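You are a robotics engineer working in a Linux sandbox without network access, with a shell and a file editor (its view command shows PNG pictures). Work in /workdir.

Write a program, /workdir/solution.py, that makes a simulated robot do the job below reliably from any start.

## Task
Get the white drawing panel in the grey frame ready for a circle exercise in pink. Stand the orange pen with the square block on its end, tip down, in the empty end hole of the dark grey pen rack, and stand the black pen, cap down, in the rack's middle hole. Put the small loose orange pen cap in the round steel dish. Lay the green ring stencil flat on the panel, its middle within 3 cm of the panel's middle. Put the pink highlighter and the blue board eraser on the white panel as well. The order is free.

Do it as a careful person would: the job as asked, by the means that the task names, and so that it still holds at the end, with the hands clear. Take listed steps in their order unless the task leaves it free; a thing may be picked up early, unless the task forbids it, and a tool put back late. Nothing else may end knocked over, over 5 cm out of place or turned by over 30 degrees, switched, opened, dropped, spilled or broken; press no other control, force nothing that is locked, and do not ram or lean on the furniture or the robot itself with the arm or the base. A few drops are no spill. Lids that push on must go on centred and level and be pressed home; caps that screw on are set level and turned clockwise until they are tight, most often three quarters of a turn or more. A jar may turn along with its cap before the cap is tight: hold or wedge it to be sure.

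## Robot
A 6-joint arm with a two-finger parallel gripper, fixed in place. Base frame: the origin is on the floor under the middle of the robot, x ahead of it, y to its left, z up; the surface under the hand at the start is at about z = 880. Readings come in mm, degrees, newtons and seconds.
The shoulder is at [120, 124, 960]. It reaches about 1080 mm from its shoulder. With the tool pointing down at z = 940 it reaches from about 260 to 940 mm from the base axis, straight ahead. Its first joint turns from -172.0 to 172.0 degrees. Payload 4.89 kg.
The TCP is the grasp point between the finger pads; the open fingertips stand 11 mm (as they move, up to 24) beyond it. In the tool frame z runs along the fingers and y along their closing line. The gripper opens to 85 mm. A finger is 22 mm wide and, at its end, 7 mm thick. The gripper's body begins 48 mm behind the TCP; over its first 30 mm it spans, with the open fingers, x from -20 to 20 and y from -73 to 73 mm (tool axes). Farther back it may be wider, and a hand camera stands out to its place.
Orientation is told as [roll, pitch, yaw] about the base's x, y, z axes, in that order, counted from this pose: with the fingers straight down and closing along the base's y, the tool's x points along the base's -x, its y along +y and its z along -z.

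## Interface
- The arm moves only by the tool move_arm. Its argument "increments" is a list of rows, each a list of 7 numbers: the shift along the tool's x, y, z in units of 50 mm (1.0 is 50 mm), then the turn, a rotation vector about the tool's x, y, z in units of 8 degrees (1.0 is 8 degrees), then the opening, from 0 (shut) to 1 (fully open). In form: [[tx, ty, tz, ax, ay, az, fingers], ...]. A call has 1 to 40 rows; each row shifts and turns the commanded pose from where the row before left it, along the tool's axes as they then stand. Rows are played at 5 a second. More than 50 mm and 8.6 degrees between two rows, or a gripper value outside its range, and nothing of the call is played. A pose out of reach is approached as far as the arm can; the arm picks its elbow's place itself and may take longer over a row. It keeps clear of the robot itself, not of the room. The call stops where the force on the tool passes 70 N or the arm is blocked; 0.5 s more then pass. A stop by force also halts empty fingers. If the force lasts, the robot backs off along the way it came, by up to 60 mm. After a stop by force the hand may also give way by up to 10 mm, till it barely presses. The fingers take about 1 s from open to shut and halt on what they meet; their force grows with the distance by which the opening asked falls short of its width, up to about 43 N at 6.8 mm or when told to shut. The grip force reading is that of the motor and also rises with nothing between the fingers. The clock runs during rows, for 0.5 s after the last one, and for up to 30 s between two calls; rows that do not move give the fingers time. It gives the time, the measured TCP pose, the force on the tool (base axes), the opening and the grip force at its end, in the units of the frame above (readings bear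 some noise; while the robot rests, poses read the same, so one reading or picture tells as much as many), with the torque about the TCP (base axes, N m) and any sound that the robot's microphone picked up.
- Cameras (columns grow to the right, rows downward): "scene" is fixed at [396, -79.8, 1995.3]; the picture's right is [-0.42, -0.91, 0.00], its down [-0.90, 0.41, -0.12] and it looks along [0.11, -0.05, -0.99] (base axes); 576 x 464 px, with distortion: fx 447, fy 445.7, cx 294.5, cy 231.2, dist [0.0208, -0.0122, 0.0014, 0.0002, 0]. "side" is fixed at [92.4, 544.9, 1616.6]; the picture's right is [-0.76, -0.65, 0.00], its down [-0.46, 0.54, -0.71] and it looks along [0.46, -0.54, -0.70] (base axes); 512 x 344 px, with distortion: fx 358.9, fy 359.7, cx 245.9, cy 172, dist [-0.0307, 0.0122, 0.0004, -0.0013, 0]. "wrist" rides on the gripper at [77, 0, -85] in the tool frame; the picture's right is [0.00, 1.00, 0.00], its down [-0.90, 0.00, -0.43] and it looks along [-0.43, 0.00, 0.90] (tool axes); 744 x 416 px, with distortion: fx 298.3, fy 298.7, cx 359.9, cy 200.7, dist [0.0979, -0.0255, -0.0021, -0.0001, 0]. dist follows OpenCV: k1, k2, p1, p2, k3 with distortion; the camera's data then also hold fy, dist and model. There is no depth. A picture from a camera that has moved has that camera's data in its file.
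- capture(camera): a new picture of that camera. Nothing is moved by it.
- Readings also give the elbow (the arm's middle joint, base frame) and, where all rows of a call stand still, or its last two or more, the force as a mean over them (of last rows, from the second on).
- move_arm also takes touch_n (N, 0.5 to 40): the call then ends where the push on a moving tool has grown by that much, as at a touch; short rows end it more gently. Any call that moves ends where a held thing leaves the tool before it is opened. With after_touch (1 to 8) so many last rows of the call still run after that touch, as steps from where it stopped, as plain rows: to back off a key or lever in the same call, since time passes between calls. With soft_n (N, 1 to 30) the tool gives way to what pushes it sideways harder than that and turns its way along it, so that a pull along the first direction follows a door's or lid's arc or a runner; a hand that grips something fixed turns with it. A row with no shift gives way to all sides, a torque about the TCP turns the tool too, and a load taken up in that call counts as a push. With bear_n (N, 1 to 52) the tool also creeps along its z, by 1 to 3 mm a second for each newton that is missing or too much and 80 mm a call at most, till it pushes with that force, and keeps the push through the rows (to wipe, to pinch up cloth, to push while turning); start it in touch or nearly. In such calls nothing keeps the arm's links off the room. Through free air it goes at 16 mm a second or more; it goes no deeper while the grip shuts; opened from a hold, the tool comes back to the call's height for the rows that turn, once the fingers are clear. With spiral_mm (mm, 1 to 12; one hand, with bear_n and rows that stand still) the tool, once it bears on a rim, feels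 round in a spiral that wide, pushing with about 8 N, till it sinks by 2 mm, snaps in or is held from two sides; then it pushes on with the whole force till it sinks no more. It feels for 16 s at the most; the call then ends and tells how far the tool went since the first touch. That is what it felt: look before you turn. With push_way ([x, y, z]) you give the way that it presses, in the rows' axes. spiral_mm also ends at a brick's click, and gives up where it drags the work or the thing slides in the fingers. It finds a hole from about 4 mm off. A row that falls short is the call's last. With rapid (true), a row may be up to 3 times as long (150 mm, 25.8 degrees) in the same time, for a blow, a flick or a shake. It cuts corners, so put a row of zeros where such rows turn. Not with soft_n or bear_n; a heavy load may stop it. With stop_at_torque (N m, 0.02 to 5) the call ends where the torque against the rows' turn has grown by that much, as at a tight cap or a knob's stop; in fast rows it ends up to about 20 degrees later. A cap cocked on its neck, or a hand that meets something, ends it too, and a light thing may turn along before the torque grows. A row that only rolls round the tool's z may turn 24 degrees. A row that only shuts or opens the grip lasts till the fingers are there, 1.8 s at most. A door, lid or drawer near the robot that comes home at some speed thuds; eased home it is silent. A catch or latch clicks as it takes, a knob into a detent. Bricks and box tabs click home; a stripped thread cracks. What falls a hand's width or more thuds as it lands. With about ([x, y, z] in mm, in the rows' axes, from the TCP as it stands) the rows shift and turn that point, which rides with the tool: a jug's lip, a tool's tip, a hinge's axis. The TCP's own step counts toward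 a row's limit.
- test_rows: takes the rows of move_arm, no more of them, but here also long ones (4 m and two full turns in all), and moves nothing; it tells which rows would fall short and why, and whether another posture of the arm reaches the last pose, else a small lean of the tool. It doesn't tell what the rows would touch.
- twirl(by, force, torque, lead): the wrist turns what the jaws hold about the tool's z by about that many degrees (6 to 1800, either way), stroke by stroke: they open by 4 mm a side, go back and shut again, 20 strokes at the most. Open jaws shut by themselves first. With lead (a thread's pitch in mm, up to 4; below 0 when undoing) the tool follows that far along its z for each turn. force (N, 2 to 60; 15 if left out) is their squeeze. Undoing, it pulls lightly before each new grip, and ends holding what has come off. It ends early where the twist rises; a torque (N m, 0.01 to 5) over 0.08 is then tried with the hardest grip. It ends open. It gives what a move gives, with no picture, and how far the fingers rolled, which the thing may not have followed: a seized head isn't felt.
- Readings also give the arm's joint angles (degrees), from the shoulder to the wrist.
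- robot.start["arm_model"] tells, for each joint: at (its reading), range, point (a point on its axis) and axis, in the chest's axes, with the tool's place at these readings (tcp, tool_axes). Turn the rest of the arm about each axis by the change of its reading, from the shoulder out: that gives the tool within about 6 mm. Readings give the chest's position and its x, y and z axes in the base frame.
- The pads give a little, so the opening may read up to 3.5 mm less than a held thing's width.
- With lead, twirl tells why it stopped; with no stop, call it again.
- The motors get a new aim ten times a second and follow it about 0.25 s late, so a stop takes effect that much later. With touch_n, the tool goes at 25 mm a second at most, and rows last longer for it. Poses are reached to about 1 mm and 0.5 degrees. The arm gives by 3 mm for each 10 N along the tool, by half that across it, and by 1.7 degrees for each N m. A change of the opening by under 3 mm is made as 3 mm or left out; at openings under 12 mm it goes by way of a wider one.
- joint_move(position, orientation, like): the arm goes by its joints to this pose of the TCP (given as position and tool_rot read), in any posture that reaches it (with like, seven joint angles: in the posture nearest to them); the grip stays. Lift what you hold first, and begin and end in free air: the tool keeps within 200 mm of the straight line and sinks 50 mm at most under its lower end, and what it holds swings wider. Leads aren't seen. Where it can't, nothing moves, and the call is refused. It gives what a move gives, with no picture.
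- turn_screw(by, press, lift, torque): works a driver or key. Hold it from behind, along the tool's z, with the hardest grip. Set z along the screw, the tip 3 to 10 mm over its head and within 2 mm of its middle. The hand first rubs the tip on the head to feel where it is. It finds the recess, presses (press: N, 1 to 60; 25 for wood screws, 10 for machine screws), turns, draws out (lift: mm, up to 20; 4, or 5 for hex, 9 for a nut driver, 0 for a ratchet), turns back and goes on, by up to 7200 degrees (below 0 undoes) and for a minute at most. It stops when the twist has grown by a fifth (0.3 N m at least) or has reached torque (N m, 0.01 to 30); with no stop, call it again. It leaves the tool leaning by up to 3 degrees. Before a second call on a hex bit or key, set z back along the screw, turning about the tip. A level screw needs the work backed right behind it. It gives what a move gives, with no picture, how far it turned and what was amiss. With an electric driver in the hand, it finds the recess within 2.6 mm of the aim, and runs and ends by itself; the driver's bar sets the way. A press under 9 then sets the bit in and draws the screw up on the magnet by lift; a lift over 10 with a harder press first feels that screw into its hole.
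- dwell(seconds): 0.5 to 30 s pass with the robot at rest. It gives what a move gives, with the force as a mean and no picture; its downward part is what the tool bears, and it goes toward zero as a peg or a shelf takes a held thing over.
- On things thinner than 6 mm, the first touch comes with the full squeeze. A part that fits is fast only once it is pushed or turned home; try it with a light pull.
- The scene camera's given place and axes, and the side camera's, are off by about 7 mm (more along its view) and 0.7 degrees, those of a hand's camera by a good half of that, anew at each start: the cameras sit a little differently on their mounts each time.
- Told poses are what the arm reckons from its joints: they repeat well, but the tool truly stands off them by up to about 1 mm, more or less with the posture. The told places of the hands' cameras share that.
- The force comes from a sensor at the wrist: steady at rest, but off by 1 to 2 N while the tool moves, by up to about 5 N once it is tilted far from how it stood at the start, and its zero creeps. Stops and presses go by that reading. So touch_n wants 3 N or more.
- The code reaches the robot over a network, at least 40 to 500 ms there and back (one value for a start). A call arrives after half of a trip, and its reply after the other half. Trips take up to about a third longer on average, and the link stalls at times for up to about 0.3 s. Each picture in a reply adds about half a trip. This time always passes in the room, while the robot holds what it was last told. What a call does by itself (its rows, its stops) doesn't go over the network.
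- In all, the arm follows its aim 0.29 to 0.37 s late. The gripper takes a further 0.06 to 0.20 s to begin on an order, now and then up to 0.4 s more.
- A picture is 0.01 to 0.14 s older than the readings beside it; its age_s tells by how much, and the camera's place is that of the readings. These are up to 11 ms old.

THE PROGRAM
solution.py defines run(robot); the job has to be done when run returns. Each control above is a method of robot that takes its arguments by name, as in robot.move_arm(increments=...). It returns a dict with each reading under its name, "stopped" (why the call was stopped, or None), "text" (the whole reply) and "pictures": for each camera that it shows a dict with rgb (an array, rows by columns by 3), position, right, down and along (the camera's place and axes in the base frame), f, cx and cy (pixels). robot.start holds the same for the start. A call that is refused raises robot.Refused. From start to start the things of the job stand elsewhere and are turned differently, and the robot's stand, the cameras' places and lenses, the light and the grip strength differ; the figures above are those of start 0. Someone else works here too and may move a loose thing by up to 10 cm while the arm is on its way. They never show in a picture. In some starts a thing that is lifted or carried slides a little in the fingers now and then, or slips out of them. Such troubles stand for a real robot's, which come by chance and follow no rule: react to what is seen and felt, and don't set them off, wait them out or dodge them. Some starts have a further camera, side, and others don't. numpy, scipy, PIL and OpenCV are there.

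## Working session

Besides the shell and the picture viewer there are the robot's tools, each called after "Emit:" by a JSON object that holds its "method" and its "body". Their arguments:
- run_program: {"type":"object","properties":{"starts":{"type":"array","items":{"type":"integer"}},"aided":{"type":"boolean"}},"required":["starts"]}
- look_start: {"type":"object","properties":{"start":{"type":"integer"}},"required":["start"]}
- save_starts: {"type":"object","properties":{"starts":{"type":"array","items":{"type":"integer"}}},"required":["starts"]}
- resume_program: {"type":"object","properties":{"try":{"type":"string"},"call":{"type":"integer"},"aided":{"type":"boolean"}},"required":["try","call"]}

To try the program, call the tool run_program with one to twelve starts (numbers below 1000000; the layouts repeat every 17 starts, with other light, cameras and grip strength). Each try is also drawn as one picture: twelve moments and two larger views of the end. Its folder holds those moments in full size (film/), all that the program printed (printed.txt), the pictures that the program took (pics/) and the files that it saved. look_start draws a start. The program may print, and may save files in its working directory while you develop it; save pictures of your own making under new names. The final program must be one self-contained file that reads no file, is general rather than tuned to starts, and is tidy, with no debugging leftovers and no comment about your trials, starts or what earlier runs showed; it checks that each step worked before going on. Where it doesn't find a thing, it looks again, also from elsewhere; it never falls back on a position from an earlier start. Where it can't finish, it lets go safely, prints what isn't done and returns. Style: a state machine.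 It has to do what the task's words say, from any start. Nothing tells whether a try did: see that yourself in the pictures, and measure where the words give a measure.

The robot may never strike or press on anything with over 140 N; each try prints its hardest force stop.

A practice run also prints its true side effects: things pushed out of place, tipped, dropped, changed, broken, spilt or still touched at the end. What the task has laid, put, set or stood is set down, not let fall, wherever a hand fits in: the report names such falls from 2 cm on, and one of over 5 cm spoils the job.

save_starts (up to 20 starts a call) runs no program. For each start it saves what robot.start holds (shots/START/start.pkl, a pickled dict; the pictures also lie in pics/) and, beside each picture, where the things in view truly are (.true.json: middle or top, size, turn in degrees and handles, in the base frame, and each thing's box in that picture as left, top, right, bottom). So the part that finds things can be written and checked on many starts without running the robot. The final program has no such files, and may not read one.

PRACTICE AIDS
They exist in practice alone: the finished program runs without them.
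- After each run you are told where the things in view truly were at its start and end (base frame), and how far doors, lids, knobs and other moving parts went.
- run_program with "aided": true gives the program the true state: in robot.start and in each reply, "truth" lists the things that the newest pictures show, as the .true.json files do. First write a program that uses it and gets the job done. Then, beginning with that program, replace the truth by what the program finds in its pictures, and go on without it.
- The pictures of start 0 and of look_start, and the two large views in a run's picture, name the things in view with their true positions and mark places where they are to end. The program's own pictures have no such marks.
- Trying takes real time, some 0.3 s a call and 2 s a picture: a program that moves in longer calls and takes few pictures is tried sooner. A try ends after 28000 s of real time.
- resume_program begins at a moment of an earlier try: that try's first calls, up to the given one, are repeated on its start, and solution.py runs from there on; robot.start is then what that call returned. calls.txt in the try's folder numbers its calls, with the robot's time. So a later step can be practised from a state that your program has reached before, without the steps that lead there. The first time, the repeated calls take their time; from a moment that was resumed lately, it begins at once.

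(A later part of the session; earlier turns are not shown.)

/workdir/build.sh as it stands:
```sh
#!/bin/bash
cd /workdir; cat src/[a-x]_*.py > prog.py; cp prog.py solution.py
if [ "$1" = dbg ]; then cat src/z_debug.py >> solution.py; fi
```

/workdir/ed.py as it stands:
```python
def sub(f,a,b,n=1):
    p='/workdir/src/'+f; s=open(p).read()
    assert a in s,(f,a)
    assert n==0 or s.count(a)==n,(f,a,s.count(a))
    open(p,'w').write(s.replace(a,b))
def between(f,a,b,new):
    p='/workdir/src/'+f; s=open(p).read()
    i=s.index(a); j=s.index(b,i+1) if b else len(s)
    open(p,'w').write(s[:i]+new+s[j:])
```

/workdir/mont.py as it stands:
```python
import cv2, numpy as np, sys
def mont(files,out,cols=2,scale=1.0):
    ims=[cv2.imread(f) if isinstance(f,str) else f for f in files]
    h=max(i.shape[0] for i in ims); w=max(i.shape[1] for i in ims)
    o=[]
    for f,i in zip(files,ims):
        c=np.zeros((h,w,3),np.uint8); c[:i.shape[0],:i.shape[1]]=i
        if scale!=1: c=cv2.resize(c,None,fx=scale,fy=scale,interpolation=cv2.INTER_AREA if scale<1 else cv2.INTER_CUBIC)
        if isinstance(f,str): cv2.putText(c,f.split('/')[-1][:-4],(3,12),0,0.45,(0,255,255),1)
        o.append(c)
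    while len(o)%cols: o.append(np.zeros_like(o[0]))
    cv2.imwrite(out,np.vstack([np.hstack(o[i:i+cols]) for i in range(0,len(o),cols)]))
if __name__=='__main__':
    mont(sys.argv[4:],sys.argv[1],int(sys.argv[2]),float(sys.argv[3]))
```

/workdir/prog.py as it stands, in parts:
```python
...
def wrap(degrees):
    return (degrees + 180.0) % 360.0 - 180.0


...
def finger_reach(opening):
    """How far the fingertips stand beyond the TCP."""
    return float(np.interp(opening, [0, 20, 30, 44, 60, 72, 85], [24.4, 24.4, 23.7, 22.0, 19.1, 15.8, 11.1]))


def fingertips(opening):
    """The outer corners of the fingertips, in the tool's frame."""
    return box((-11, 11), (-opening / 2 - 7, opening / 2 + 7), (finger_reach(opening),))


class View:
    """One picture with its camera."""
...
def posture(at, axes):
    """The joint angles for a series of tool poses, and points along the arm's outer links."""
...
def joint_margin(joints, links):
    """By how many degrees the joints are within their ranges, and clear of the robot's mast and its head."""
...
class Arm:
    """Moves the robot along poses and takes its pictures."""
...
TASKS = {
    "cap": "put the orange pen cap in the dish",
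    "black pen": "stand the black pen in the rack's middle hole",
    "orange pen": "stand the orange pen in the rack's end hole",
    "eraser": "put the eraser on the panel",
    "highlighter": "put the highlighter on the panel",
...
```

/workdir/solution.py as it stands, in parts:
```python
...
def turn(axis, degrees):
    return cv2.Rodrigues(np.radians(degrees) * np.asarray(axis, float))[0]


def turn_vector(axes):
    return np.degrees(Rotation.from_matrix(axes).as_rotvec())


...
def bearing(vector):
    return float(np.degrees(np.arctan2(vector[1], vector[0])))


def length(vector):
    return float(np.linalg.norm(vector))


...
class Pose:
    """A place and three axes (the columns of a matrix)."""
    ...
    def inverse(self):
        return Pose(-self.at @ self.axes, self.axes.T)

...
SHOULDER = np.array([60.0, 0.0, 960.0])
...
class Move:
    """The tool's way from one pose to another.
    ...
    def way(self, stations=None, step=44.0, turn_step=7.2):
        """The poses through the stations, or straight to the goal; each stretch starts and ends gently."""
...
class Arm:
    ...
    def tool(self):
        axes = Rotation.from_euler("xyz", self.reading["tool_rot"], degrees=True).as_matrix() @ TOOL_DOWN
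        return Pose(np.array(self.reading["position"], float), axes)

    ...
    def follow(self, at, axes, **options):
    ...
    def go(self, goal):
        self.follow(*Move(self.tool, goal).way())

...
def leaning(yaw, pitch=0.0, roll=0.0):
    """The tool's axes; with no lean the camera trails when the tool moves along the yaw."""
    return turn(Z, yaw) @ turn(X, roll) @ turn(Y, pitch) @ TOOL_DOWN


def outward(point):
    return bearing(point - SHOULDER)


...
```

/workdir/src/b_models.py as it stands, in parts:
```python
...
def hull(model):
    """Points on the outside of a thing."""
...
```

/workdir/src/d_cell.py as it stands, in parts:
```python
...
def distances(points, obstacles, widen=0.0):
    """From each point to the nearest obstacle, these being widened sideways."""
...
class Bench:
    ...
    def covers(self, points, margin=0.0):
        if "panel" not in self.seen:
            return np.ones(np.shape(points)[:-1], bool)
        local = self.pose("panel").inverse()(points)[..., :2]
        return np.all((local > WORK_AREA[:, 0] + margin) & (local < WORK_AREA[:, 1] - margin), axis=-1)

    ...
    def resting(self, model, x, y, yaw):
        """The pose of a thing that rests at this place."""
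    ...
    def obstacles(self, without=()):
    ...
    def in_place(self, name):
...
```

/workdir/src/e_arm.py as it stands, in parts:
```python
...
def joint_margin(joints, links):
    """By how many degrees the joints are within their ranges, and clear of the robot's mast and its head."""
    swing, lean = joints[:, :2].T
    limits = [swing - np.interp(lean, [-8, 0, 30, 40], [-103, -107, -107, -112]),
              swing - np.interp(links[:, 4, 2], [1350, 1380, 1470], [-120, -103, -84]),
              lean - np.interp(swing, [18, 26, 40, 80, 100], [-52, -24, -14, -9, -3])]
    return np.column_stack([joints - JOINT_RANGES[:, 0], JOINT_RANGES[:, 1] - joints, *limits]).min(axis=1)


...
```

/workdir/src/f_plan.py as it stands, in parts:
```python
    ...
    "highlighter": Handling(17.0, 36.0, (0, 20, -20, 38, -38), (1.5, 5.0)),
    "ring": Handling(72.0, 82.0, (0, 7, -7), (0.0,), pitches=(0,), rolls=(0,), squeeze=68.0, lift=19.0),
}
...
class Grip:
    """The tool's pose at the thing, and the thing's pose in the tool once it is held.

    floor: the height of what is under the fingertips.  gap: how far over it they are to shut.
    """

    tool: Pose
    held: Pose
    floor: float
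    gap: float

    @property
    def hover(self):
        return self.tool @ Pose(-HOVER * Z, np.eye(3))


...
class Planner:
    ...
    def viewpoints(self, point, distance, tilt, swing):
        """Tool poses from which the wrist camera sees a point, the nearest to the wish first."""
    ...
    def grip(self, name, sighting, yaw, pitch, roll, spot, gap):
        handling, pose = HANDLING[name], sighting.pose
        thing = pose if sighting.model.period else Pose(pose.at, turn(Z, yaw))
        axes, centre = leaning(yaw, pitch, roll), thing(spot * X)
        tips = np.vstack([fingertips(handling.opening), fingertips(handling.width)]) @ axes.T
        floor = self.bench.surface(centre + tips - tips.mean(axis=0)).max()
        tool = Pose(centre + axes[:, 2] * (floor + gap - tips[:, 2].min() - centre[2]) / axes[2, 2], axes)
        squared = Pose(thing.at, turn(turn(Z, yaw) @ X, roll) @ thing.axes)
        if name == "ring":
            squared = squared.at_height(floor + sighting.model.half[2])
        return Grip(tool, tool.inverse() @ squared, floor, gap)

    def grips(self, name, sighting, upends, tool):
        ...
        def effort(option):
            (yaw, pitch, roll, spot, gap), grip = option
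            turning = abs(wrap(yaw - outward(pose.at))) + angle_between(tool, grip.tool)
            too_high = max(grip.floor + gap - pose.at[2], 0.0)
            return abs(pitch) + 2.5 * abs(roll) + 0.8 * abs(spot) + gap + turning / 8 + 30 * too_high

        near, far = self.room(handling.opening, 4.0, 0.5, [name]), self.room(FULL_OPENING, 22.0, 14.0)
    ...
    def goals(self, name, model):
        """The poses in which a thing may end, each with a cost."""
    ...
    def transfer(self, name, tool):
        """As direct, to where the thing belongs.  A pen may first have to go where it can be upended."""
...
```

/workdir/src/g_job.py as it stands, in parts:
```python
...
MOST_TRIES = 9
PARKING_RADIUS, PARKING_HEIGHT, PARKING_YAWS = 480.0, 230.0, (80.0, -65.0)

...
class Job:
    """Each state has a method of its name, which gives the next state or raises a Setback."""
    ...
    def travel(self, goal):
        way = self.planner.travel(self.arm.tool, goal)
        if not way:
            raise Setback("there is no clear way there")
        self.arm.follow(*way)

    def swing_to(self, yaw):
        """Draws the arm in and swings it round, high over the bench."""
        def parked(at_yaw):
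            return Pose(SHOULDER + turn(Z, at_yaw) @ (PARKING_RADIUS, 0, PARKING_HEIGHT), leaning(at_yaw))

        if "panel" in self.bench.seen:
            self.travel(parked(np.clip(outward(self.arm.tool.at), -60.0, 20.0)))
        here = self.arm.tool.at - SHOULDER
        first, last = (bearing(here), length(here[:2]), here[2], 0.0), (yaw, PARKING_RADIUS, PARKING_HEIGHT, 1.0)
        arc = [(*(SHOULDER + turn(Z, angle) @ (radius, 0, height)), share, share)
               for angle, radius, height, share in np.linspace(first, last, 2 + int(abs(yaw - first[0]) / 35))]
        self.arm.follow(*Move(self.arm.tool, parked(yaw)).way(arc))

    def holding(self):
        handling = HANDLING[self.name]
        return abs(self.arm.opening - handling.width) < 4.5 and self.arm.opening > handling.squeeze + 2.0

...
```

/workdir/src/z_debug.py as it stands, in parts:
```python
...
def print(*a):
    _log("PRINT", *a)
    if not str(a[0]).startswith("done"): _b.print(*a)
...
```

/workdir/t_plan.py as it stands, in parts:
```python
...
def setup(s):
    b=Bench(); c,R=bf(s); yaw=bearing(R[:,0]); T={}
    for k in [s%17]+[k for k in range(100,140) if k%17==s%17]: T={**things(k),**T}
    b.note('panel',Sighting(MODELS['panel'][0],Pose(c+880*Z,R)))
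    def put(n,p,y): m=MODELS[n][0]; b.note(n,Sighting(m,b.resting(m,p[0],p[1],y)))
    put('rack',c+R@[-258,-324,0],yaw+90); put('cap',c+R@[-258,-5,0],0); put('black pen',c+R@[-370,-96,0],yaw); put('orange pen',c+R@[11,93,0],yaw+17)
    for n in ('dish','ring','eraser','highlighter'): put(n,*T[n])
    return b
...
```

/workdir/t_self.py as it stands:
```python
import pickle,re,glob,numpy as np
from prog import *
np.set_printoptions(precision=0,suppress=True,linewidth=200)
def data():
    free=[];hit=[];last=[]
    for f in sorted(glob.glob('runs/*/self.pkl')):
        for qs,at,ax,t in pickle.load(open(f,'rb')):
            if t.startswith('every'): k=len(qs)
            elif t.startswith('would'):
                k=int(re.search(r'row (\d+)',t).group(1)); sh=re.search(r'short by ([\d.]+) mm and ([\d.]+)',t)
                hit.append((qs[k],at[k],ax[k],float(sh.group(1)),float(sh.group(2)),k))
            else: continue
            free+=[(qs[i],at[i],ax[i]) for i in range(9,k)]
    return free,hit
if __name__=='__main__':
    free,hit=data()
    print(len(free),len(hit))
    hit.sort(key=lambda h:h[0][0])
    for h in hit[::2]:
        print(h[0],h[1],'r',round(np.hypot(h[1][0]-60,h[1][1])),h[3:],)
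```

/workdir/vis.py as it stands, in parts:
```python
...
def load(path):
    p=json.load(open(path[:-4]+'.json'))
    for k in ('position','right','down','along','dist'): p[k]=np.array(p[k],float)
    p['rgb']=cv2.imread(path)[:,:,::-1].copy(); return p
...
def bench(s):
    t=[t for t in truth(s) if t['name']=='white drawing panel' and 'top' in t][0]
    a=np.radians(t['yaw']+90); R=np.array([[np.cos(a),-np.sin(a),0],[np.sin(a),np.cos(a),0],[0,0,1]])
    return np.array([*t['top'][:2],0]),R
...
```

```bash
cd /workdir && cat runs/015_start14/calls.txt | cut -c1-600; ls runs/015_start14 runs/015_start14/film; python - <<'E'
import pickle,glob
from prog import *
np.set_printoptions(precision=1,suppress=True,linewidth=200)
for s in list(range(17)):
    st=pickle.load(open(f'shots/{s}/start.pkl','rb'))
    class R: start=st
    t=Arm(R).tool; j,l=posture(t.at[None],t.axes[None])
    print(s,st['position'],st['tool_rot'],st['joint angles'],j[0],joint_margin(j,l))
E
```

```text
1 1.3 s move_arm
runs/015_start14:
calls.txt
film
film.png
pics
printed.txt
solution.py

runs/015_start14/film:
00_0s.png
01_0s.png
02_0s.png
03_0s.png
04_0s.png
05_0s.png
06_2s.png
07_2s.png
08_2s.png
09_2s.png
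10_2s.png
11_2s.png
0 [530.3, -76.8, 1200.1] [0.0, 0.0, 0.0] [-25.6, -4.1, 0.0, 85.5, 81.5, 90.0, -25.6] [-25.6  -4.1  85.6  81.5  90.  -25.6] [47.9]
1 [387.9, -432.3, 1165.8] [0.0, 0.0, 0.0] [-67.1, 4.7, 0.0, 81.8, 86.5, 90.0, -67.1] [-67.1   4.7  81.8  86.5  90.  -67.1] [30.]
2 [392.1, 183.0, 1179.6] [0.0, -0.1, 0.0] [8.2, -18.3, 0.0, 99.8, 81.7, 90.0, 8.2] [  8.2 -18.3  99.8  81.6  90.    8.2] [33.7]
3 [524.9, 107.6, 1214.1] [0.1, 0.2, 0.1] [-3.3, -3.6, 0.0, 83.0, 79.2, 89.9, -3.4] [-3.3 -3.6 83.  79.2 89.9 -3.4] [48.4]
4 [558.8, -40.8, 1166.5] [0.0, 0.0, 0.0] [-20.2, -1.2, 0.0, 87.8, 86.6, 90.0, -20.2] [-20.2  -1.2  87.8  86.5  90.  -20.2] [49.]
5 [496.9, -259.4, 1184.9] [0.0, 0.0, 0.0] [-46.0, 0.0, 0.0, 83.8, 83.9, 90.0, -46.0] [-46.    0.   83.8  83.9  90.  -46. ] [47.1]
6 [-45.5, -558.7, 1222.8] [-0.1, 0.0, 0.0] [-114.4, 9.4, 0.0, 68.0, 77.6, 90.0, -114.4] [-114.3    9.4   68.    77.5   90.  -114.3] [-29.2]
7 [283.5, -483.2, 1169.2] [0.0, 0.0, -0.1] [-79.8, 3.3, 0.0, 82.7, 86.0, 89.9, -79.6] [-79.8   3.3  82.8  86.1  90.  -79.7] [16.7]
8 [446.9, -338.4, 1193.8] [-0.1, 0.1, 0.1] [-56.2, 1.0, 0.0, 81.6, 82.6, 90.1, -56.3] [-56.2   1.   81.5  82.6  90.1 -56.3] [35.]
9 [383.4, -290.1, 1179.7] [-0.1, 0.0, 0.0] [-59.8, -10.4, 0.0, 94.0, 83.7, 90.0, -59.8] [-59.8 -10.4  94.   83.7  90.1 -59.8] [34.4]
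10 [334.7, -328.9, 1172.9] [0.0, 0.0, 0.0] [-68.3, -11.3, 0.0, 95.7, 84.4, 90.0, -68.3] [-68.4 -11.3  95.7  84.4  90.  -68.4] [27.3]
11 [429.7, 200.0, 1190.3] [-0.1, 0.0, 0.1] [9.8, -12.1, 0.0, 93.8, 81.7, 90.0, 9.7] [  9.9 -12.1  93.8  81.7  90.1   9.8] [39.9]
12 [508.7, -235.1, 1149.5] [0.0, 0.0, 0.0] [-43.0, -0.4, 0.0, 89.5, 89.1, 90.0, -43.0] [-43.   -0.5  89.5  89.   90.  -43. ] [49.]
13 [1.7, -468.5, 1231.6] [0.1, 0.0, -0.1] [-113.6, -3.9, 0.0, 80.6, 76.7, 90.1, -113.5] [-113.6   -3.8   80.6   76.7   90.  -113.5] [-29.6]
14 [13.3, -474.1, 1235.6] [-0.1, 0.0, 0.0] [-112.0, -3.2, 0.0, 79.5, 76.4, 90.0, -111.9] [-112.    -3.2   79.5   76.4   90.  -112. ] [-28.]
15 [460.9, 97.0, 1205.4] [0.0, 0.0, 0.0] [-5.4, -12.9, 0.0, 92.2, 79.3, 90.0, -5.4] [ -5.4 -12.9  92.2  79.2  90.   -5.4] [39.1]
16 [538.5, -157.1, 1184.7] [-0.1, -0.2, 0.1] [-33.6, -0.7, 0.0, 84.7, 84.2, 89.9, -33.8] [-33.6  -0.7  84.7  84.2  90.  -33.7] [49.]
```

View /workdir/runs/015_start14/film.png

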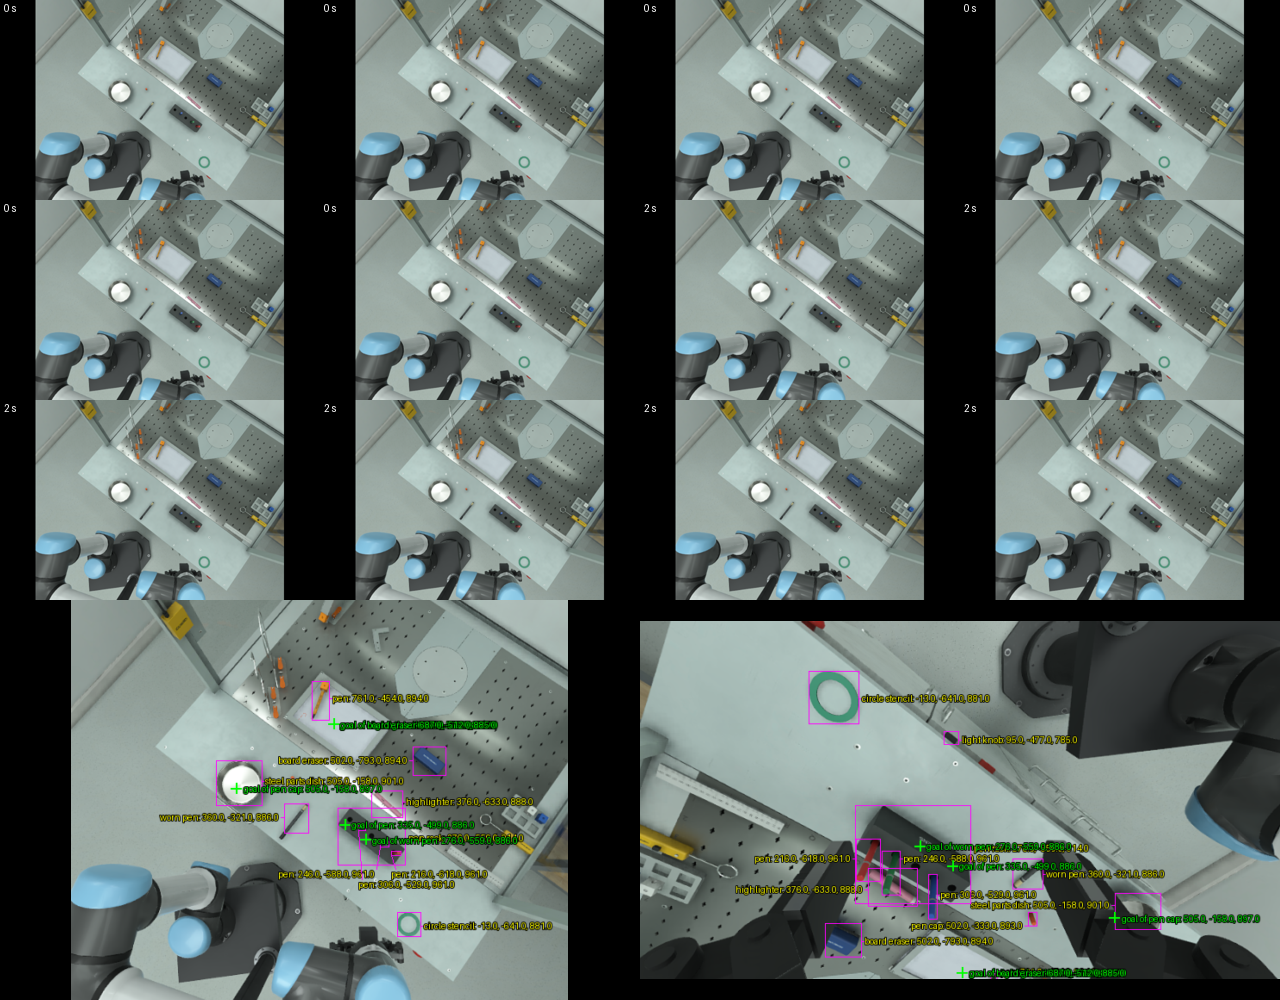

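```bash
cd /workdir && ls runs | tail -12; head -20 runs/013_start6/log.txt | cut -c1-250; cat t_self2.py | head -40; python - <<'E'
import pickle,glob,numpy as np
for f in sorted(glob.glob('shots/*/start.pkl'),key=lambda f:int(f.split('/')[1])):
    s=int(f.split('/')[1]); st=pickle.load(open(f,'rb'))
    if st['joint angles'][0]<-75: print(s,s%17,st['position'],st['joint angles'])
E
```

```text
010_start6
011_start1
011_start6
012_start0
012_start3
013_start1
013_start3
013_start6
013_start7
014_start0
014_start2
015_start14
SURVEY bench
    mv t=8.5 n=38 [458.7, 275.5, 1196.8] [0.0, -0.1, 59.9] F[0.4, -0.3, -0.5] o=85.1/85 g=0.1  
    mv t=12.1 n=13 [143.0, 472.3, 1189.6] [-0.1, 0.3, 80.1] F[0.5, -0.1, -0.4] o=85.1/85 g=0.0  
   PIC 1 scene t=12.1
     search panel r=850 0.7s [(0.89, [617.0, -593.0, 880.0], 134)] 
     search rack r=850 1.2s [(0.81, [208.0, -638.0, 880.0], 45)] 
     search dish r=850 0.5s [(1.1, [681.0, -205.0, 880.0], 0), (0.65, [795.0, -329.0, 880.0], 0)] true-est [-0.6 12.2 21. ]
     search ring r=850 0.5s [(0.94, [59.0, -763.0, 881.0], 0)] true-est [-2.1  6.7  0. ]
     search eraser r=850 1.4s [(0.91, [236.0, -806.0, 894.0], 172), (0.91, [236.0, -806.0, 894.0], 172), (0.91, [236.0, -806.0, 894.0], 172)] true-est [-0.7  7.3  0. ]
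     search highlighter r=850 1.6s [(0.81, [419.0, -809.0, 888.0], 170), (0.81, [419.0, -809.0, 888.0], 170), (0.81, [419.0, -809.0, 888.0], 170)] true-est [ 3.6  6.9 -0.5]
     search cap r=850 1.0s [(0.87, [433.0, -413.0, 894.0], 0)] true-est [-2.2  9.8 -0.5]
     search black pen r=850 7.1s [(0.84, [288.0, -398.0, 886.0], -45), (0.54, [270.0, -380.0, 886.0], 135)] true-est [-0.9  9.8  0.4]
     search orange pen r=850 3.8s [(0.68, [690.0, -535.0, 894.0], -27)] true-est [-0.5 10.1 -0.3]
CALIBRATE bench
    mv t=41.1 n=37 [294.5, -635.0, 1080.6] [0.3, -25.4, 9.6] F[-0.7, -0.6, 0.2] o=85.1/85 g=0.0  
   PIC 2 wrist t=41.1
    mv t=45.8 n=16 [387.7, -572.1, 1109.8] [-0.1, -7.4, -60.0] F[-0.7, -0.3, -0.5] o=85.1/85 g=0.1  
   PIC 3 wrist t=45.8
    mv t=50.4 n=16 [490.5, -525.2, 1083.7] [0.1, -25.5, -130.4] F[-0.2, 0.2, 0.5] o=85.1/85 g=0.0  
   PIC 4 wrist t=50.4
from t_self import *
free,hit=data()
def arr(L): return [np.array([h[i] for h in L]) for i in range(3)]
F=arr(free[::3]);H=arr(hit)
extra=[([522.3,-43.8,1021.4],[0.3,-75.6,-64.4]),([286.0,66.5,1077.0],[0,-25.2,7.6]),([287.5,57.8,1077.4],[0,-25.1,5.6])]
Eat=np.array([e[0] for e in extra]);Eax=np.array([Rotation.from_euler('xyz',e[1],degrees=True).as_matrix()@TOOL_DOWN for e in extra])
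E=[posture(Eat,Eax)[0],Eat,Eax];print(E[0])
def frames(q):
    s,l,b=np.radians(q[:,:3].T)
    ahead=np.column_stack([np.cos(s),np.sin(s),0*s]);side=np.cross(Z,ahead)
    el=425*(np.sin(l)[:,None]*ahead+np.cos(l)[:,None]*Z)
    end=el+392*(np.sin(l+b)[:,None]*ahead+np.cos(l+b)[:,None]*Z)
    return side,el+SHOULDER,end+SHOULDER
def seg(p,a,b):
    d=(b-a)[:,None];t=np.clip(np.sum((p-a[:,None])*d,-1)/np.sum(d*d,-1),0,1)
    return np.linalg.norm(p-a[:,None]-t[...,None]*d,axis=-1)
hs=hand_shape(85)
def hand(D):
    q,at,ax=D;side,el,end=frames(q)
    balls=np.einsum('nij,kj->nki',ax,hs[:,:3])+at[:,None]
    S=np.tile(SHOULDER,(len(q),1))
    out={}
    for n,(a,b) in dict(upper=(S+138*side,el+138*side),fore=(el+7*side,end+7*side),base=(S-80*Z,S+10*Z),sh=(S,S+138*side)).items():
        out[n]=(seg(balls,a,b)-hs[:,3]).min(1)
    links=posture(at,ax)[1][:,:6]
    out['wrist-upper']=seg(links,S+138*side,el+138*side).min(1)
    return out
hf,hh,he=hand(F),hand(H),hand(E)
for n in hf: print(n,'free min',np.sort(hf[n])[:5],'hit',np.sort(hh[n])[:14],'extra',he[n])
for mx in range(-140,-39,20):
  for my in range(-160,-79,20):
    def md(D):
        side,el,end=frames(D[0]);S=np.tile(SHOULDER,(len(side),1))
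        t=np.linspace(0,1,12)[None,:,None]
        r={}
        for n,(a,b) in dict(upper=(S+138*side,el+138*side),fore=(el+7*side,end+7*side),elb=(el+7*side,el+138*side)).items():
            p=a[:,None]+t*(b-a)[:,None]; r[n]=np.hypot(p[...,0]-mx,p[...,1]-my).min(1)
        return r
    f,h=md(F),md(H)
    ex=np.zeros(len(H[0]),bool)
6 6 [-45.5, -558.7, 1222.8] [-114.4, 9.4, 0.0, 68.0, 77.6, 90.0, -114.4]
7 7 [283.5, -483.2, 1169.2] [-79.8, 3.3, 0.0, 82.7, 86.0, 89.9, -79.6]
13 13 [1.7, -468.5, 1231.6] [-113.6, -3.9, 0.0, 80.6, 76.7, 90.1, -113.5]
14 14 [13.3, -474.1, 1235.6] [-112.0, -3.2, 0.0, 79.5, 76.4, 90.0, -111.9]
108 6 [48.3, -500.6, 1175.5] [-106.9, -1.1, 0.0, 86.3, 85.2, 90.0, -106.9]
111 9 [19.9, -549.2, 1163.9] [-108.3, 5.8, 0.0, 80.8, 86.6, 90.0, -108.3]
126 7 [17.1, -474.2, 1171.1] [-111.5, -4.6, 0.0, 90.3, 85.7, 90.0, -111.5]
128 9 [234.4, -509.0, 1175.1] [-85.5, 4.1, 0.0, 81.0, 85.1, 90.0, -85.5]
132 13 [-24.1, -533.1, 1173.4] [-113.4, 4.3, 0.0, 81.1, 85.4, 90.0, -113.4]
133 14 [310.3, -489.8, 1162.4] [-77.1, 5.7, 0.0, 81.1, 86.8, 90.0, -77.1]
```

```bash
cd /workdir && python mont.py m1.png 2 1.2 runs/015_start14/film/00_0s.png runs/015_start14/film/11_2s.png; ls shots/14 shots/13 shots/6; ls v | tail -3
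```

```text
shots/13:
pics
start.pkl

shots/14:
pics
start.pkl

shots/6:
pics
start.pkl
self.png
side.png
wrist.png
```

```bash
cd /workdir && cat mont.py; ls -t v | head -3; ls m1.png 2>/dev/null; cat t_self.py | head -40
```

```text
import cv2, numpy as np, sys
def mont(files,out,cols=2,scale=1.0):
    ims=[cv2.imread(f) if isinstance(f,str) else f for f in files]
    h=max(i.shape[0] for i in ims); w=max(i.shape[1] for i in ims)
    o=[]
    for f,i in zip(files,ims):
        c=np.zeros((h,w,3),np.uint8); c[:i.shape[0],:i.shape[1]]=i
        if scale!=1: c=cv2.resize(c,None,fx=scale,fy=scale,interpolation=cv2.INTER_AREA if scale<1 else cv2.INTER_CUBIC)
        if isinstance(f,str): cv2.putText(c,f.split('/')[-1][:-4],(3,12),0,0.45,(0,255,255),1)
        o.append(c)
    while len(o)%cols: o.append(np.zeros_like(o[0]))
    cv2.imwrite(out,np.vstack([np.hstack(o[i:i+cols]) for i in range(0,len(o),cols)]))
if __name__=='__main__':
    mont(sys.argv[4:],sys.argv[1],int(sys.argv[2]),float(sys.argv[3]))
m2.png
self.png
mast.png
m1.png
import pickle,re,glob,numpy as np
from prog import *
np.set_printoptions(precision=0,suppress=True,linewidth=200)
def data():
    free=[];hit=[];last=[]
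    for f in sorted(glob.glob('runs/*/self.pkl')):
        for qs,at,ax,t in pickle.load(open(f,'rb')):
            if t.startswith('every'): k=len(qs)
            elif t.startswith('would'):
                k=int(re.search(r'row (\d+)',t).group(1)); sh=re.search(r'short by ([\d.]+) mm and ([\d.]+)',t)
                hit.append((qs[k],at[k],ax[k],float(sh.group(1)),float(sh.group(2)),k))
            else: continue
            free+=[(qs[i],at[i],ax[i]) for i in range(9,k)]
    return free,hit
if __name__=='__main__':
    free,hit=data()
    print(len(free),len(hit))
    hit.sort(key=lambda h:h[0][0])
    for h in hit[::2]:
        print(h[0],h[1],'r',round(np.hypot(h[1][0]-60,h[1][1])),h[3:],)
```

View /workdir/m1.png

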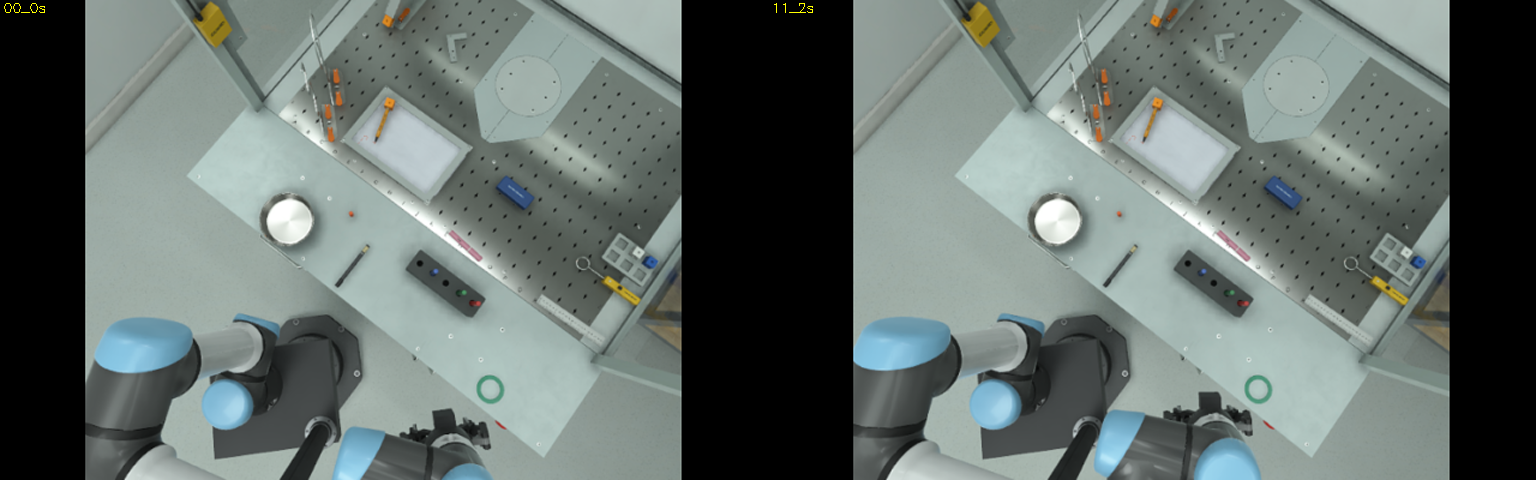

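View /workdir/v/mast.png

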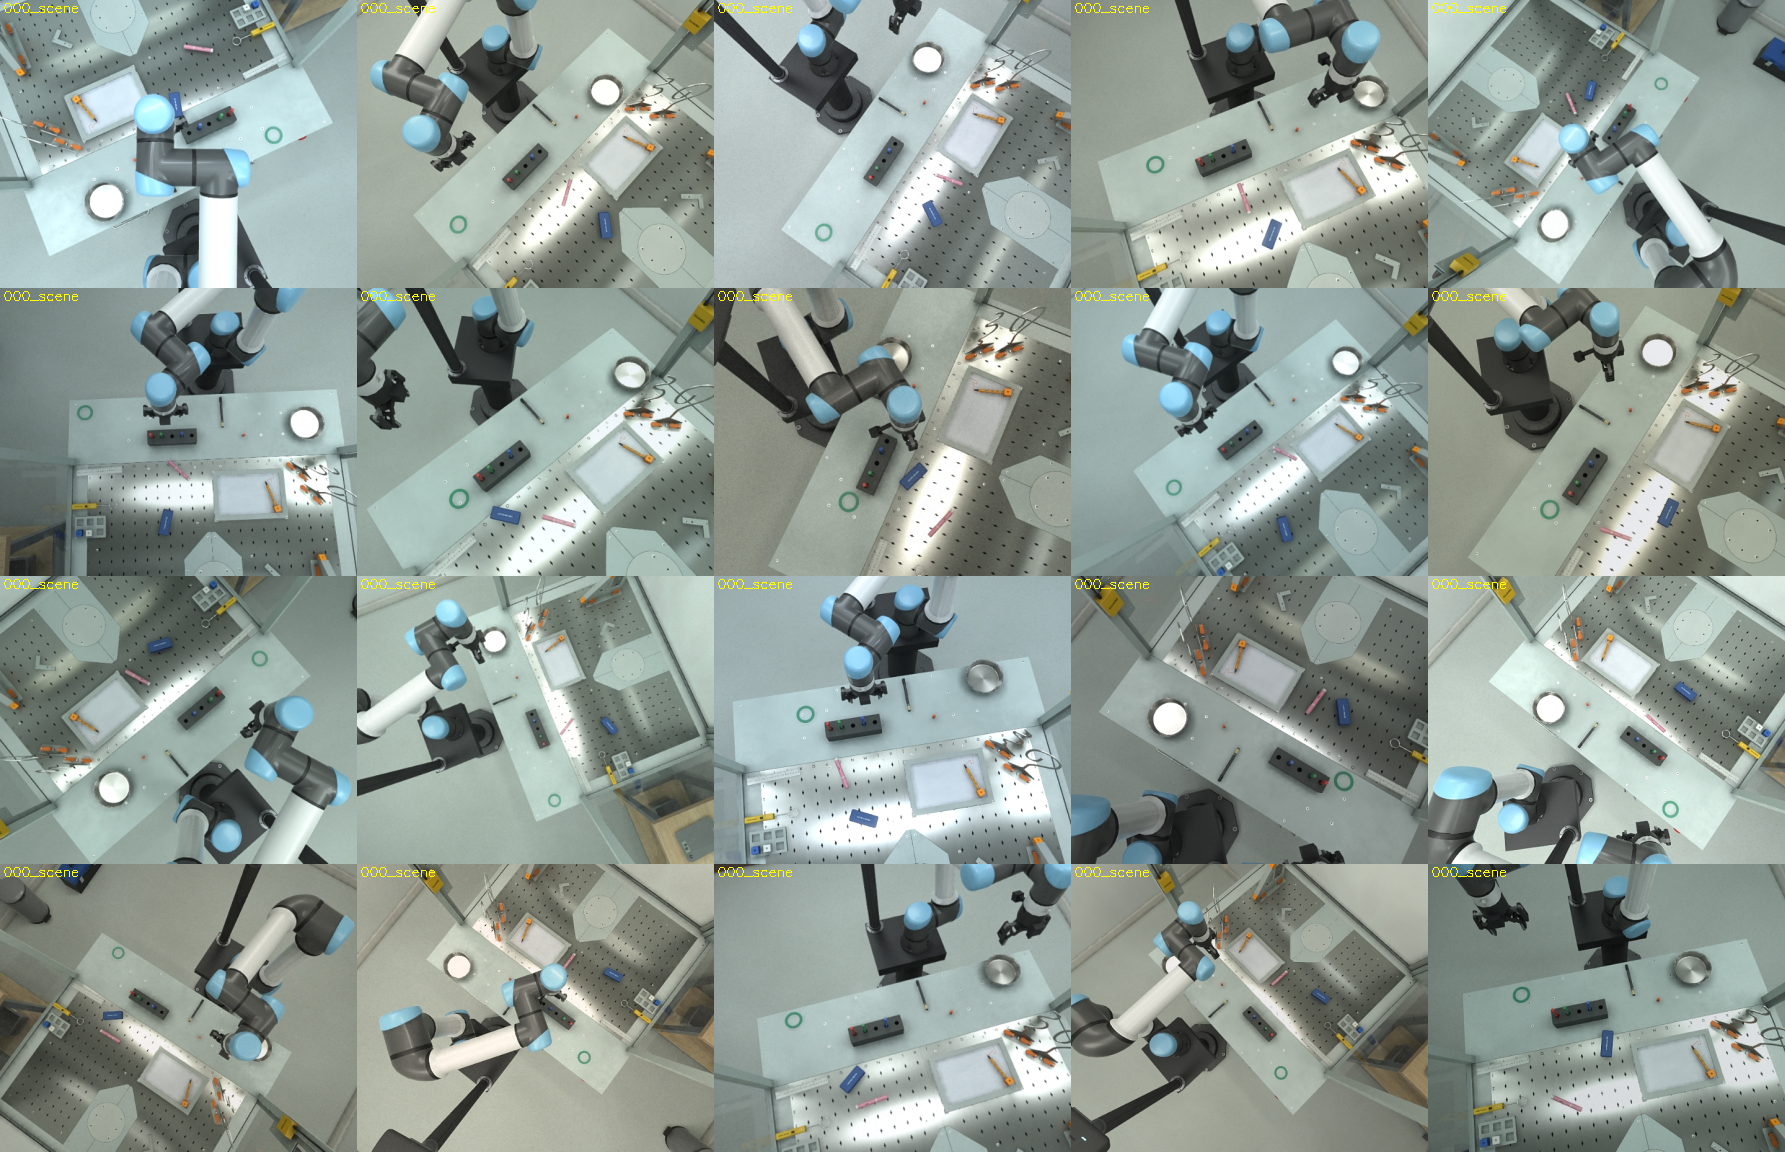

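```bash
cd /workdir && rm m1.png && python - <<'E'
from ed import *
between('g_job.py','    def swing_to(self, yaw):','    def holding(self):','''    def swing_to(self, yaw):
        """Draws the arm in and swings it round over the bench; on the right it ducks under the mast's head."""
        def parked(angle, radius=PARKING_RADIUS):
            height = np.interp(angle, (-75, -50), (DUCKED_HEIGHT, PARKING_HEIGHT))
            return Pose(SHOULDER + turn(Z, angle) @ (radius, 0, height), leaning(angle))

        if "panel" in self.bench.seen:
            self.travel(parked(np.clip(outward(self.arm.tool.at), -60.0, 20.0)))
        here = self.arm.tool.at - SHOULDER
        first, last = (bearing(here) + 4, length(here[:2]), 0.0), (yaw, PARKING_RADIUS, 1.0)
        arc = [(*parked(angle, radius).at, share, share)
               for angle, radius, share in np.linspace(first, last, 2 + int(abs(yaw - first[0]) / 30))]
        self.arm.follow(*Move(self.arm.tool, parked(yaw)).way([(*self.arm.tool.at, 0, 0), *arc]))

''')
sub('g_job.py','PARKING_RADIUS, PARKING_HEIGHT, PARKING_YAWS = 480.0, 230.0, (80.0, -65.0)','PARKING_RADIUS, PARKING_HEIGHT, DUCKED_HEIGHT, PARKING_YAWS = 480.0, 230.0, 145.0, (80.0, -65.0)')
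E
./build.sh; cat >> solution.py <<'E'

def run(robot):
    job = Job(robot); arm = job.arm
    try:
        job.swing_to(80); print("swung", arm.reading["time"])
    except Setback as e:
        print("FAIL", e, arm.reading["text"][:600]); return
    if abs(robot.start["position"][0] - 13.3) > 0.5: return
    job.swing_to(-65)
    start = Pose(SHOULDER + turn(Z, -70) @ (560, 0, 140), leaning(-70)); arm.go(start)
    def ok(poses):
        rows, here = [], arm.tool
        for there in poses:
            c = here.inverse() @ there
            rows.append([*map(float, c.at / 50), *map(float, turn_vector(c.axes) / 8), 1.0]); here = there
        r = robot.test_rows(increments=rows)
        return "every row is in reach" in r["text"], r["text"]
    for radius in (480, 560, 645, 720, 800):
        for z in (897, 1000, 1100):
            def pose(b): return Pose(SHOULDER * (1, 1, 0) + turn(Z, b) @ (radius, 0, z), leaning(b))
            lo, hi = -70.0, -130.0
            for _ in range(6):
                mid = (lo + hi) / 2
                good, text = ok([pose(b) for b in np.linspace(-70, mid, 6)])
                if good: lo = mid
                else: hi = mid; why = text
            p = pose(lo); j, l = posture(p.at[None], p.axes[None])
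            print(radius, z, round(lo, 1), j[0, :3].round(1), "endz", round(l[0, 4, 2]), "margin", joint_margin(j, l).round(1))
    print(why[:300])
E
```

```text
(no output)
```

Emit:
{"method": "run_program", "body": {"starts": [14,13,126], "aided": true}}

```text
start 14: the program ran to its end; ended at 64 s after 95 calls; force stops 0; side effects: none; picture: runs/016_start14/film.png
truly, at the start (base frame, mm): pen middle [761.0, -454.0, 894.0], turned 62.0 degrees; pen rack first hole top [335.0, -499.0, 886.0], turned -135.0 degrees; worn pen middle [360.0, -321.0, 886.0], turned -135.0 degrees; pen rack third hole top [276.0, -559.0, 886.0], turned -135.0 degrees; pen cap middle [502.0, -333.0, 893.0], turned -135.0 degrees; steel parts dish middle [505.0, -158.0, 901.0], turned 161.0 degrees; circle stencil middle [-13.0, -641.0, 881.0], turned 95.0 degrees; white drawing panel top [687.0, -512.0, 885.0], turned -135.0 degrees; highlighter middle [376.0, -633.0, 888.0], turned -141.0 degrees; board eraser middle [502.0, -793.0, 894.0], turned -138.0 degrees; pen middle [216.0, -618.0, 961.0], turned -138.0 degrees; pen middle [246.0, -588.0, 961.0], turned -133.0 degrees; pen middle [306.0, -529.0, 961.0], turned -131.0 degrees; pen rack middle [276.0, -559.0, 914.0], turned -135.0 degrees
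truly, at the end (base frame, mm): pen middle [761.0, -454.0, 894.0], turned 62.0 degrees; pen rack first hole top [335.0, -499.0, 886.0], turned -135.0 degrees; worn pen middle [360.0, -321.0, 886.0], turned -135.0 degrees; pen cap middle [502.0, -333.0, 893.0], turned -135.0 degrees; steel parts dish middle [505.0, -158.0, 901.0], turned 161.0 degrees; circle stencil middle [-13.0, -641.0, 881.0], turned 95.0 degrees; white drawing panel top [687.0, -512.0, 885.0], turned -135.0 degrees; highlighter middle [376.0, -633.0, 888.0], turned -141.0 degrees; board eraser middle [502.0, -793.0, 894.0], turned -138.0 degrees; pen middle [306.0, -529.0, 961.0], turned -131.0 degrees; pen middle [246.0, -588.0, 961.0], turned -133.0 degrees; pen middle [216.0, -618.0, 961.0], turned -138.0 degrees; pen rack middle [276.0, -559.0, 914.0], turned -135.0 degrees; pen cap middle [316.0, -277.0, 885.0], turned -135.0 degrees; ruler middle [137.0, -884.0, 882.0], turned -133.0 degrees
truly, parts that move: main switch turns from 0 (shut) to 90 (open) degrees: 90 at the start, 90 to 90 on the way, 90 at the end
swung 12.2
480 897 -98.1 [-114.3    7.2  121.1] endz 1139 margin [-7.3]
480 1000 -98.1 [-114.3   -0.5  111.9] endz 1242 margin [-7.6]
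480 1100 -98.1 [-114.3   -3.9  100. ] endz 1342 margin [-9.3]
560 897 -96.2 [-110.1   17.   108.4] endz 1139 margin [-3.1]
560 1000 -100.0 [-113.8   10.3  100. ] endz 1242 margin [-6.8]
560 1100 -100.0 [-113.8    7.3   88.5] endz 1342 margin [-6.8]
645 897 -98.1 [-110.1   27.1   93.5] endz 1139 margin [-3.1]
645 1000 -96.2 [-108.2   21.5   85.3] endz 1242 margin [-1.2]
645 1100 -96.2 [-108.2   19.1   73.7] endz 1342 margin [-1.2]
720 897 -102.8 [-113.5   36.2   78.5] endz 1139 margin [-3.4]
720 1000 -100.9 [-111.7   31.7   70. ] endz 1242 margin [-3.8]
720 1100 -100.9 [-111.7   30.5   57.2] endz 1342 margin [-4.4]
800 897 -113.1 [-122.8   47.3   58.9] endz 1139 margin [-10.8]
800 1000 -109.4 [-119.    44.4   48.8] endz 1242 margin [-7.]
800 1100 -111.2 [-120.9   46.2   30.9] endz 1342 margin [-8.9]
would fall short: row 6 (row 6: the arm would meet the robot's body; short by 12.0 mm and 1.0 degrees; no clear posture reaches the last pose from here)

start 13: the program ran to its end; ended at 12 s after 2 calls; force stops 0; side effects: none; picture: runs/016_start13/film.png
truly, at the start (base frame, mm): pen middle [690.0, -454.0, 894.0], turned 62.0 degrees; pen rack first hole top [265.0, -499.0, 886.0], turned -135.0 degrees; worn pen middle [290.0, -321.0, 886.0], turned -135.0 degrees; pen cap middle [431.0, -333.0, 893.0], turned -135.0 degrees; steel parts dish middle [513.0, -139.0, 901.0], turned 106.0 degrees; circle stencil middle [125.0, -717.0, 881.0], turned -67.0 degrees; white drawing panel top [617.0, -512.0, 885.0], turned -135.0 degrees; highlighter middle [441.0, -703.0, 888.0], turned 128.0 degrees; board eraser middle [375.0, -790.0, 894.0], turned -11.0 degrees; pen middle [146.0, -618.0, 961.0], turned -138.0 degrees; pen middle [175.0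, -588.0, 961.0], turned -133.0 degrees; pen middle [235.0, -529.0, 961.0], turned -131.0 degrees; pen rack middle [205.0, -559.0, 914.0], turned -135.0 degrees; light knob middle [25.0, -477.0, 785.0], turned to 90.0 degrees (shut 0.0, open 90.0)
truly, at the end (base frame, mm): pen middle [690.0, -454.0, 894.0], turned 62.0 degrees; pen rack first hole top [265.0, -499.0, 886.0], turned -135.0 degrees; worn pen middle [290.0, -321.0, 886.0], turned -135.0 degrees; pen cap middle [431.0, -333.0, 893.0], turned -135.0 degrees; steel parts dish middle [513.0, -139.0, 901.0], turned 106.0 degrees; circle stencil middle [125.0, -717.0, 881.0], turned -67.0 degrees; white drawing panel top [617.0, -512.0, 885.0], turned -135.0 degrees; highlighter middle [441.0, -703.0, 888.0], turned 128.0 degrees; board eraser middle [375.0, -790.0, 894.0], turned -11.0 degrees
truly, parts that move: light knob turns from 0 (shut) to 90 (open) degrees: 90 at the start, 90 to 90 on the way, 90 at the end
swung 11.8

start 126: the program ran to its end; ended at 12 s after 2 calls; force stops 0; side effects: none; picture: runs/016_start126/film.png
truly, at the start (base frame, mm): pen middle [655.0, -419.0, 894.0], turned 62.0 degrees; pen rack first hole top [229.0, -464.0, 886.0], turned -135.0 degrees; worn pen middle [254.0, -285.0, 886.0], turned -135.0 degrees; pen rack third hole top [170.0, -523.0, 886.0], turned -135.0 degrees; pen cap middle [396.0, -297.0, 893.0], turned -135.0 degrees; steel parts dish middle [358.0, -167.0, 901.0], turned -118.0 degrees; circle stencil middle [28.0, -608.0, 881.0], turned -136.0 degrees; white drawing panel top [581.0, -476.0, 885.0], turned -135.0 degrees; highlighter middle [304.0, -790.0, 888.0], turned -155.0 degrees; board eraser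 middle [273.0, -607.0, 894.0], turned 23.0 degrees; pen middle [110.0, -583.0, 961.0], turned -138.0 degrees; pen middle [140.0, -553.0, 961.0], turned -133.0 degrees; pen middle [199.0, -494.0, 961.0], turned -131.0 degrees; pen rack middle [170.0, -523.0, 914.0], turned -135.0 degrees; light knob middle [-11.0, -442.0, 785.0], turned to 90.0 degrees (shut 0.0, open 90.0); main switch middle [61.0, -372.0, 785.0], turned to 90.0 degrees (shut 0.0, open 90.0)
truly, at the end (base frame, mm): pen middle [655.0, -419.0, 894.0], turned 62.0 degrees; pen rack first hole top [229.0, -464.0, 886.0], turned -135.0 degrees; worn pen middle [254.0, -285.0, 886.0], turned -135.0 degrees; pen rack third hole top [170.0, -523.0, 886.0], turned -135.0 degrees; pen cap middle [396.0, -297.0, 893.0], turned -135.0 degrees; steel parts dish middle [358.0, -167.0, 901.0], turned -118.0 degrees; circle stencil middle [28.0, -608.0, 881.0], turned -136.0 degrees; white drawing panel top [581.0, -476.0, 885.0], turned -135.0 degrees; highlighter middle [304.0, -790.0, 888.0], turned -155.0 degrees; board eraser middle [273.0, -607.0, 894.0], turned 23.0 degrees
truly, parts that move: light knob turns from 0 (shut) to 90 (open) degrees: 90 at the start, 90 to 90 on the way, 90 at the end; main switch turns from 0 (shut) to 90 (open) degrees: 90 at the start, 90 to 90 on the way, 90 at the end
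swung 11.4
```

```bash
cd /workdir && export OMP_NUM_THREADS=1 OPENBLAS_NUM_THREADS=1 && python - <<'E'
from ed import *
sub('e_arm.py','np.interp(lean, [-8, 0, 30, 40], [-103, -107, -107, -112])','np.interp(lean, [-8, 0, 20, 27, 44], [-103, -107, -107, -108.5, -115])')
sub('f_plan.py','''(0.0,), pitches=(0,), rolls=(0,), squeeze=68.0, lift=19.0),''','''(0.0,), (0, 5, -5, 10, -10, 18, -18), (0,), 68.0, 19.0),''')
sub('f_plan.py','''    floor: the height of what is under the fingertips.  gap: how far over it they are to shut.
''','''    floor: the height of what is under the fingertips.  gap: how far over it they are to shut.
    bite: how far the pads reach past the thing's middle.
''')
sub('f_plan.py','''    gap: float

''','''    gap: float
    bite: float

''')
sub('f_plan.py','''        return Grip(tool, tool.inverse() @ squared, floor, gap)
''','''        held = tool.inverse() @ squared
        bite = finger_reach(handling.width) - held(spot * X * bool(sighting.model.period))[2]
        return Grip(tool, held, floor, gap, bite)
''')
sub('f_plan.py','''            too_high = max(grip.floor + gap - pose.at[2], 0.0)
            return abs(pitch) + 2.5 * abs(roll) + 0.8 * abs(spot) + gap + turning / 8 + 30 * too_high
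''','''            return abs(pitch) + 2.5 * abs(roll) + 0.8 * abs(spot) + gap + turning / 8 + 40 * max(1 - grip.bite, 0)
''')
E
./build.sh dbg; cat > t_mc.py <<'E'
from t_plan import *
import collections
rng=np.random.default_rng(int(sys.argv[1])); N=int(sys.argv[2]); names=sys.argv[3].split(',')
stat=collections.Counter(); tmax=0
for it in range(N):
    s=int(rng.integers(17)); b=setup(s); st=pickle.load(open(f'shots/{s}/start.pkl','rb'))
    class R: start=st
    tool=Arm(R).tool; P=Planner(b,tool.inverse()@View(st['pictures']['wrist']).told); pl=b.pose('panel')
    n=names[it%len(names)]; mv='dish' if n=='dish' else n; n='cap' if n=='dish' else n
    for k in TASKS:
        if k==n: break
        b.seen[k].pose=min(P.goals(k,b.seen[k].model),key=lambda g:g[1])[0]
    m=b.seen[mv].model; p=b.pose(mv)
    for _ in range(200):
        d=turn(Z,rng.uniform(0,360))@X*rng.uniform(30,100); q=b.resting(m,*(p.at+d)[:2],p.yaw+rng.uniform(-40,40))
        pts=q(hull(m))
        if b.covers(pts,5).all() and distances(pts*(1,1,0)+(0,0,889),b.obstacles([mv])).min()>12: break
    else: continue
    b.seen[mv].pose=q
    t0=time.time(); res='ok'
    tool=Pose(SHOULDER+(480,0,230),leaning(0))
    for stage in range(2):
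        vp=None
        for v in itertools.islice(P.viewpoints(b.pose(n).at,320,0,0),4):
            if P.travel(tool,v): vp=v; break
        if not vp: res='noview'; break
        r=P.transfer(n,vp)
        if not r: res='noplan'; break
        g,d=r
        if not P.travel(vp,g.hover): res='notravel'; break
        if not d.low: res='high'
        b.seen[n].pose=d.goal
        if b.in_place(n): break
        if res=='ok': res='staged'
    else: res='endless'
    stat[mv,res]+=1; tmax=max(tmax,time.time()-t0)
    if res not in('ok','staged'): print(s,mv,res,pl.inverse()(q.at),round(wrap(q.yaw-pl.yaw)),'base',q.at[:2],round(time.time()-t0,1),flush=True)
print(sorted(stat.items()),round(tmax,1))
E
(python t_mc.py 1 150 "cap,dish,ring,eraser,highlighter" > o1.txt 2>&1 & python t_mc.py 2 70 "black pen,orange pen" > o2.txt 2>&1; wait); cat o1.txt o2.txt; python t_plan.py 14 7 | grep ring
```

```text
[(('cap', 'ok'), 30), (('dish', 'ok'), 30), (('eraser', 'ok'), 30), (('highlighter', 'ok'), 30), (('ring', 'ok'), 30)] 2.2
9 black pen high [-366.  -66.    6.] 33 base [ 346. -335.] 5.6
9 black pen high [-360. -173.    6.] 20 base [ 275. -415.] 2.5
8 black pen high [-359.  -64.    6.] -14 base [439.  10.] 3.3
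6 black pen high [-323. -118.    6.] -3 base [ 306. -438.] 2.8
6 black pen high [-285. -145.    6.] 35 base [ 313. -484.] 1.9
14 black pen high [-285. -123.    6.] -30 base [ 399. -397.] 7.2
6 black pen high [-278. -130.    6.] -23 base [ 328. -478.] 6.6
[(('black pen', 'high'), 7), (('black pen', 'ok'), 22), (('black pen', 'staged'), 6), (('orange pen', 'staged'), 34)] 7.2
   ring         rows 23/15/34 lean [  5.   0. -75.] gap 0.0 off -7 h 19/19 goal [0. 0. 6.] yaw 0 t=2.0
   ring         rows 20/10/37 lean [   0.    0. -105.] gap 0.0 off 0 h 19/19 goal [0. 0. 6.] yaw 0 t=1.4
```

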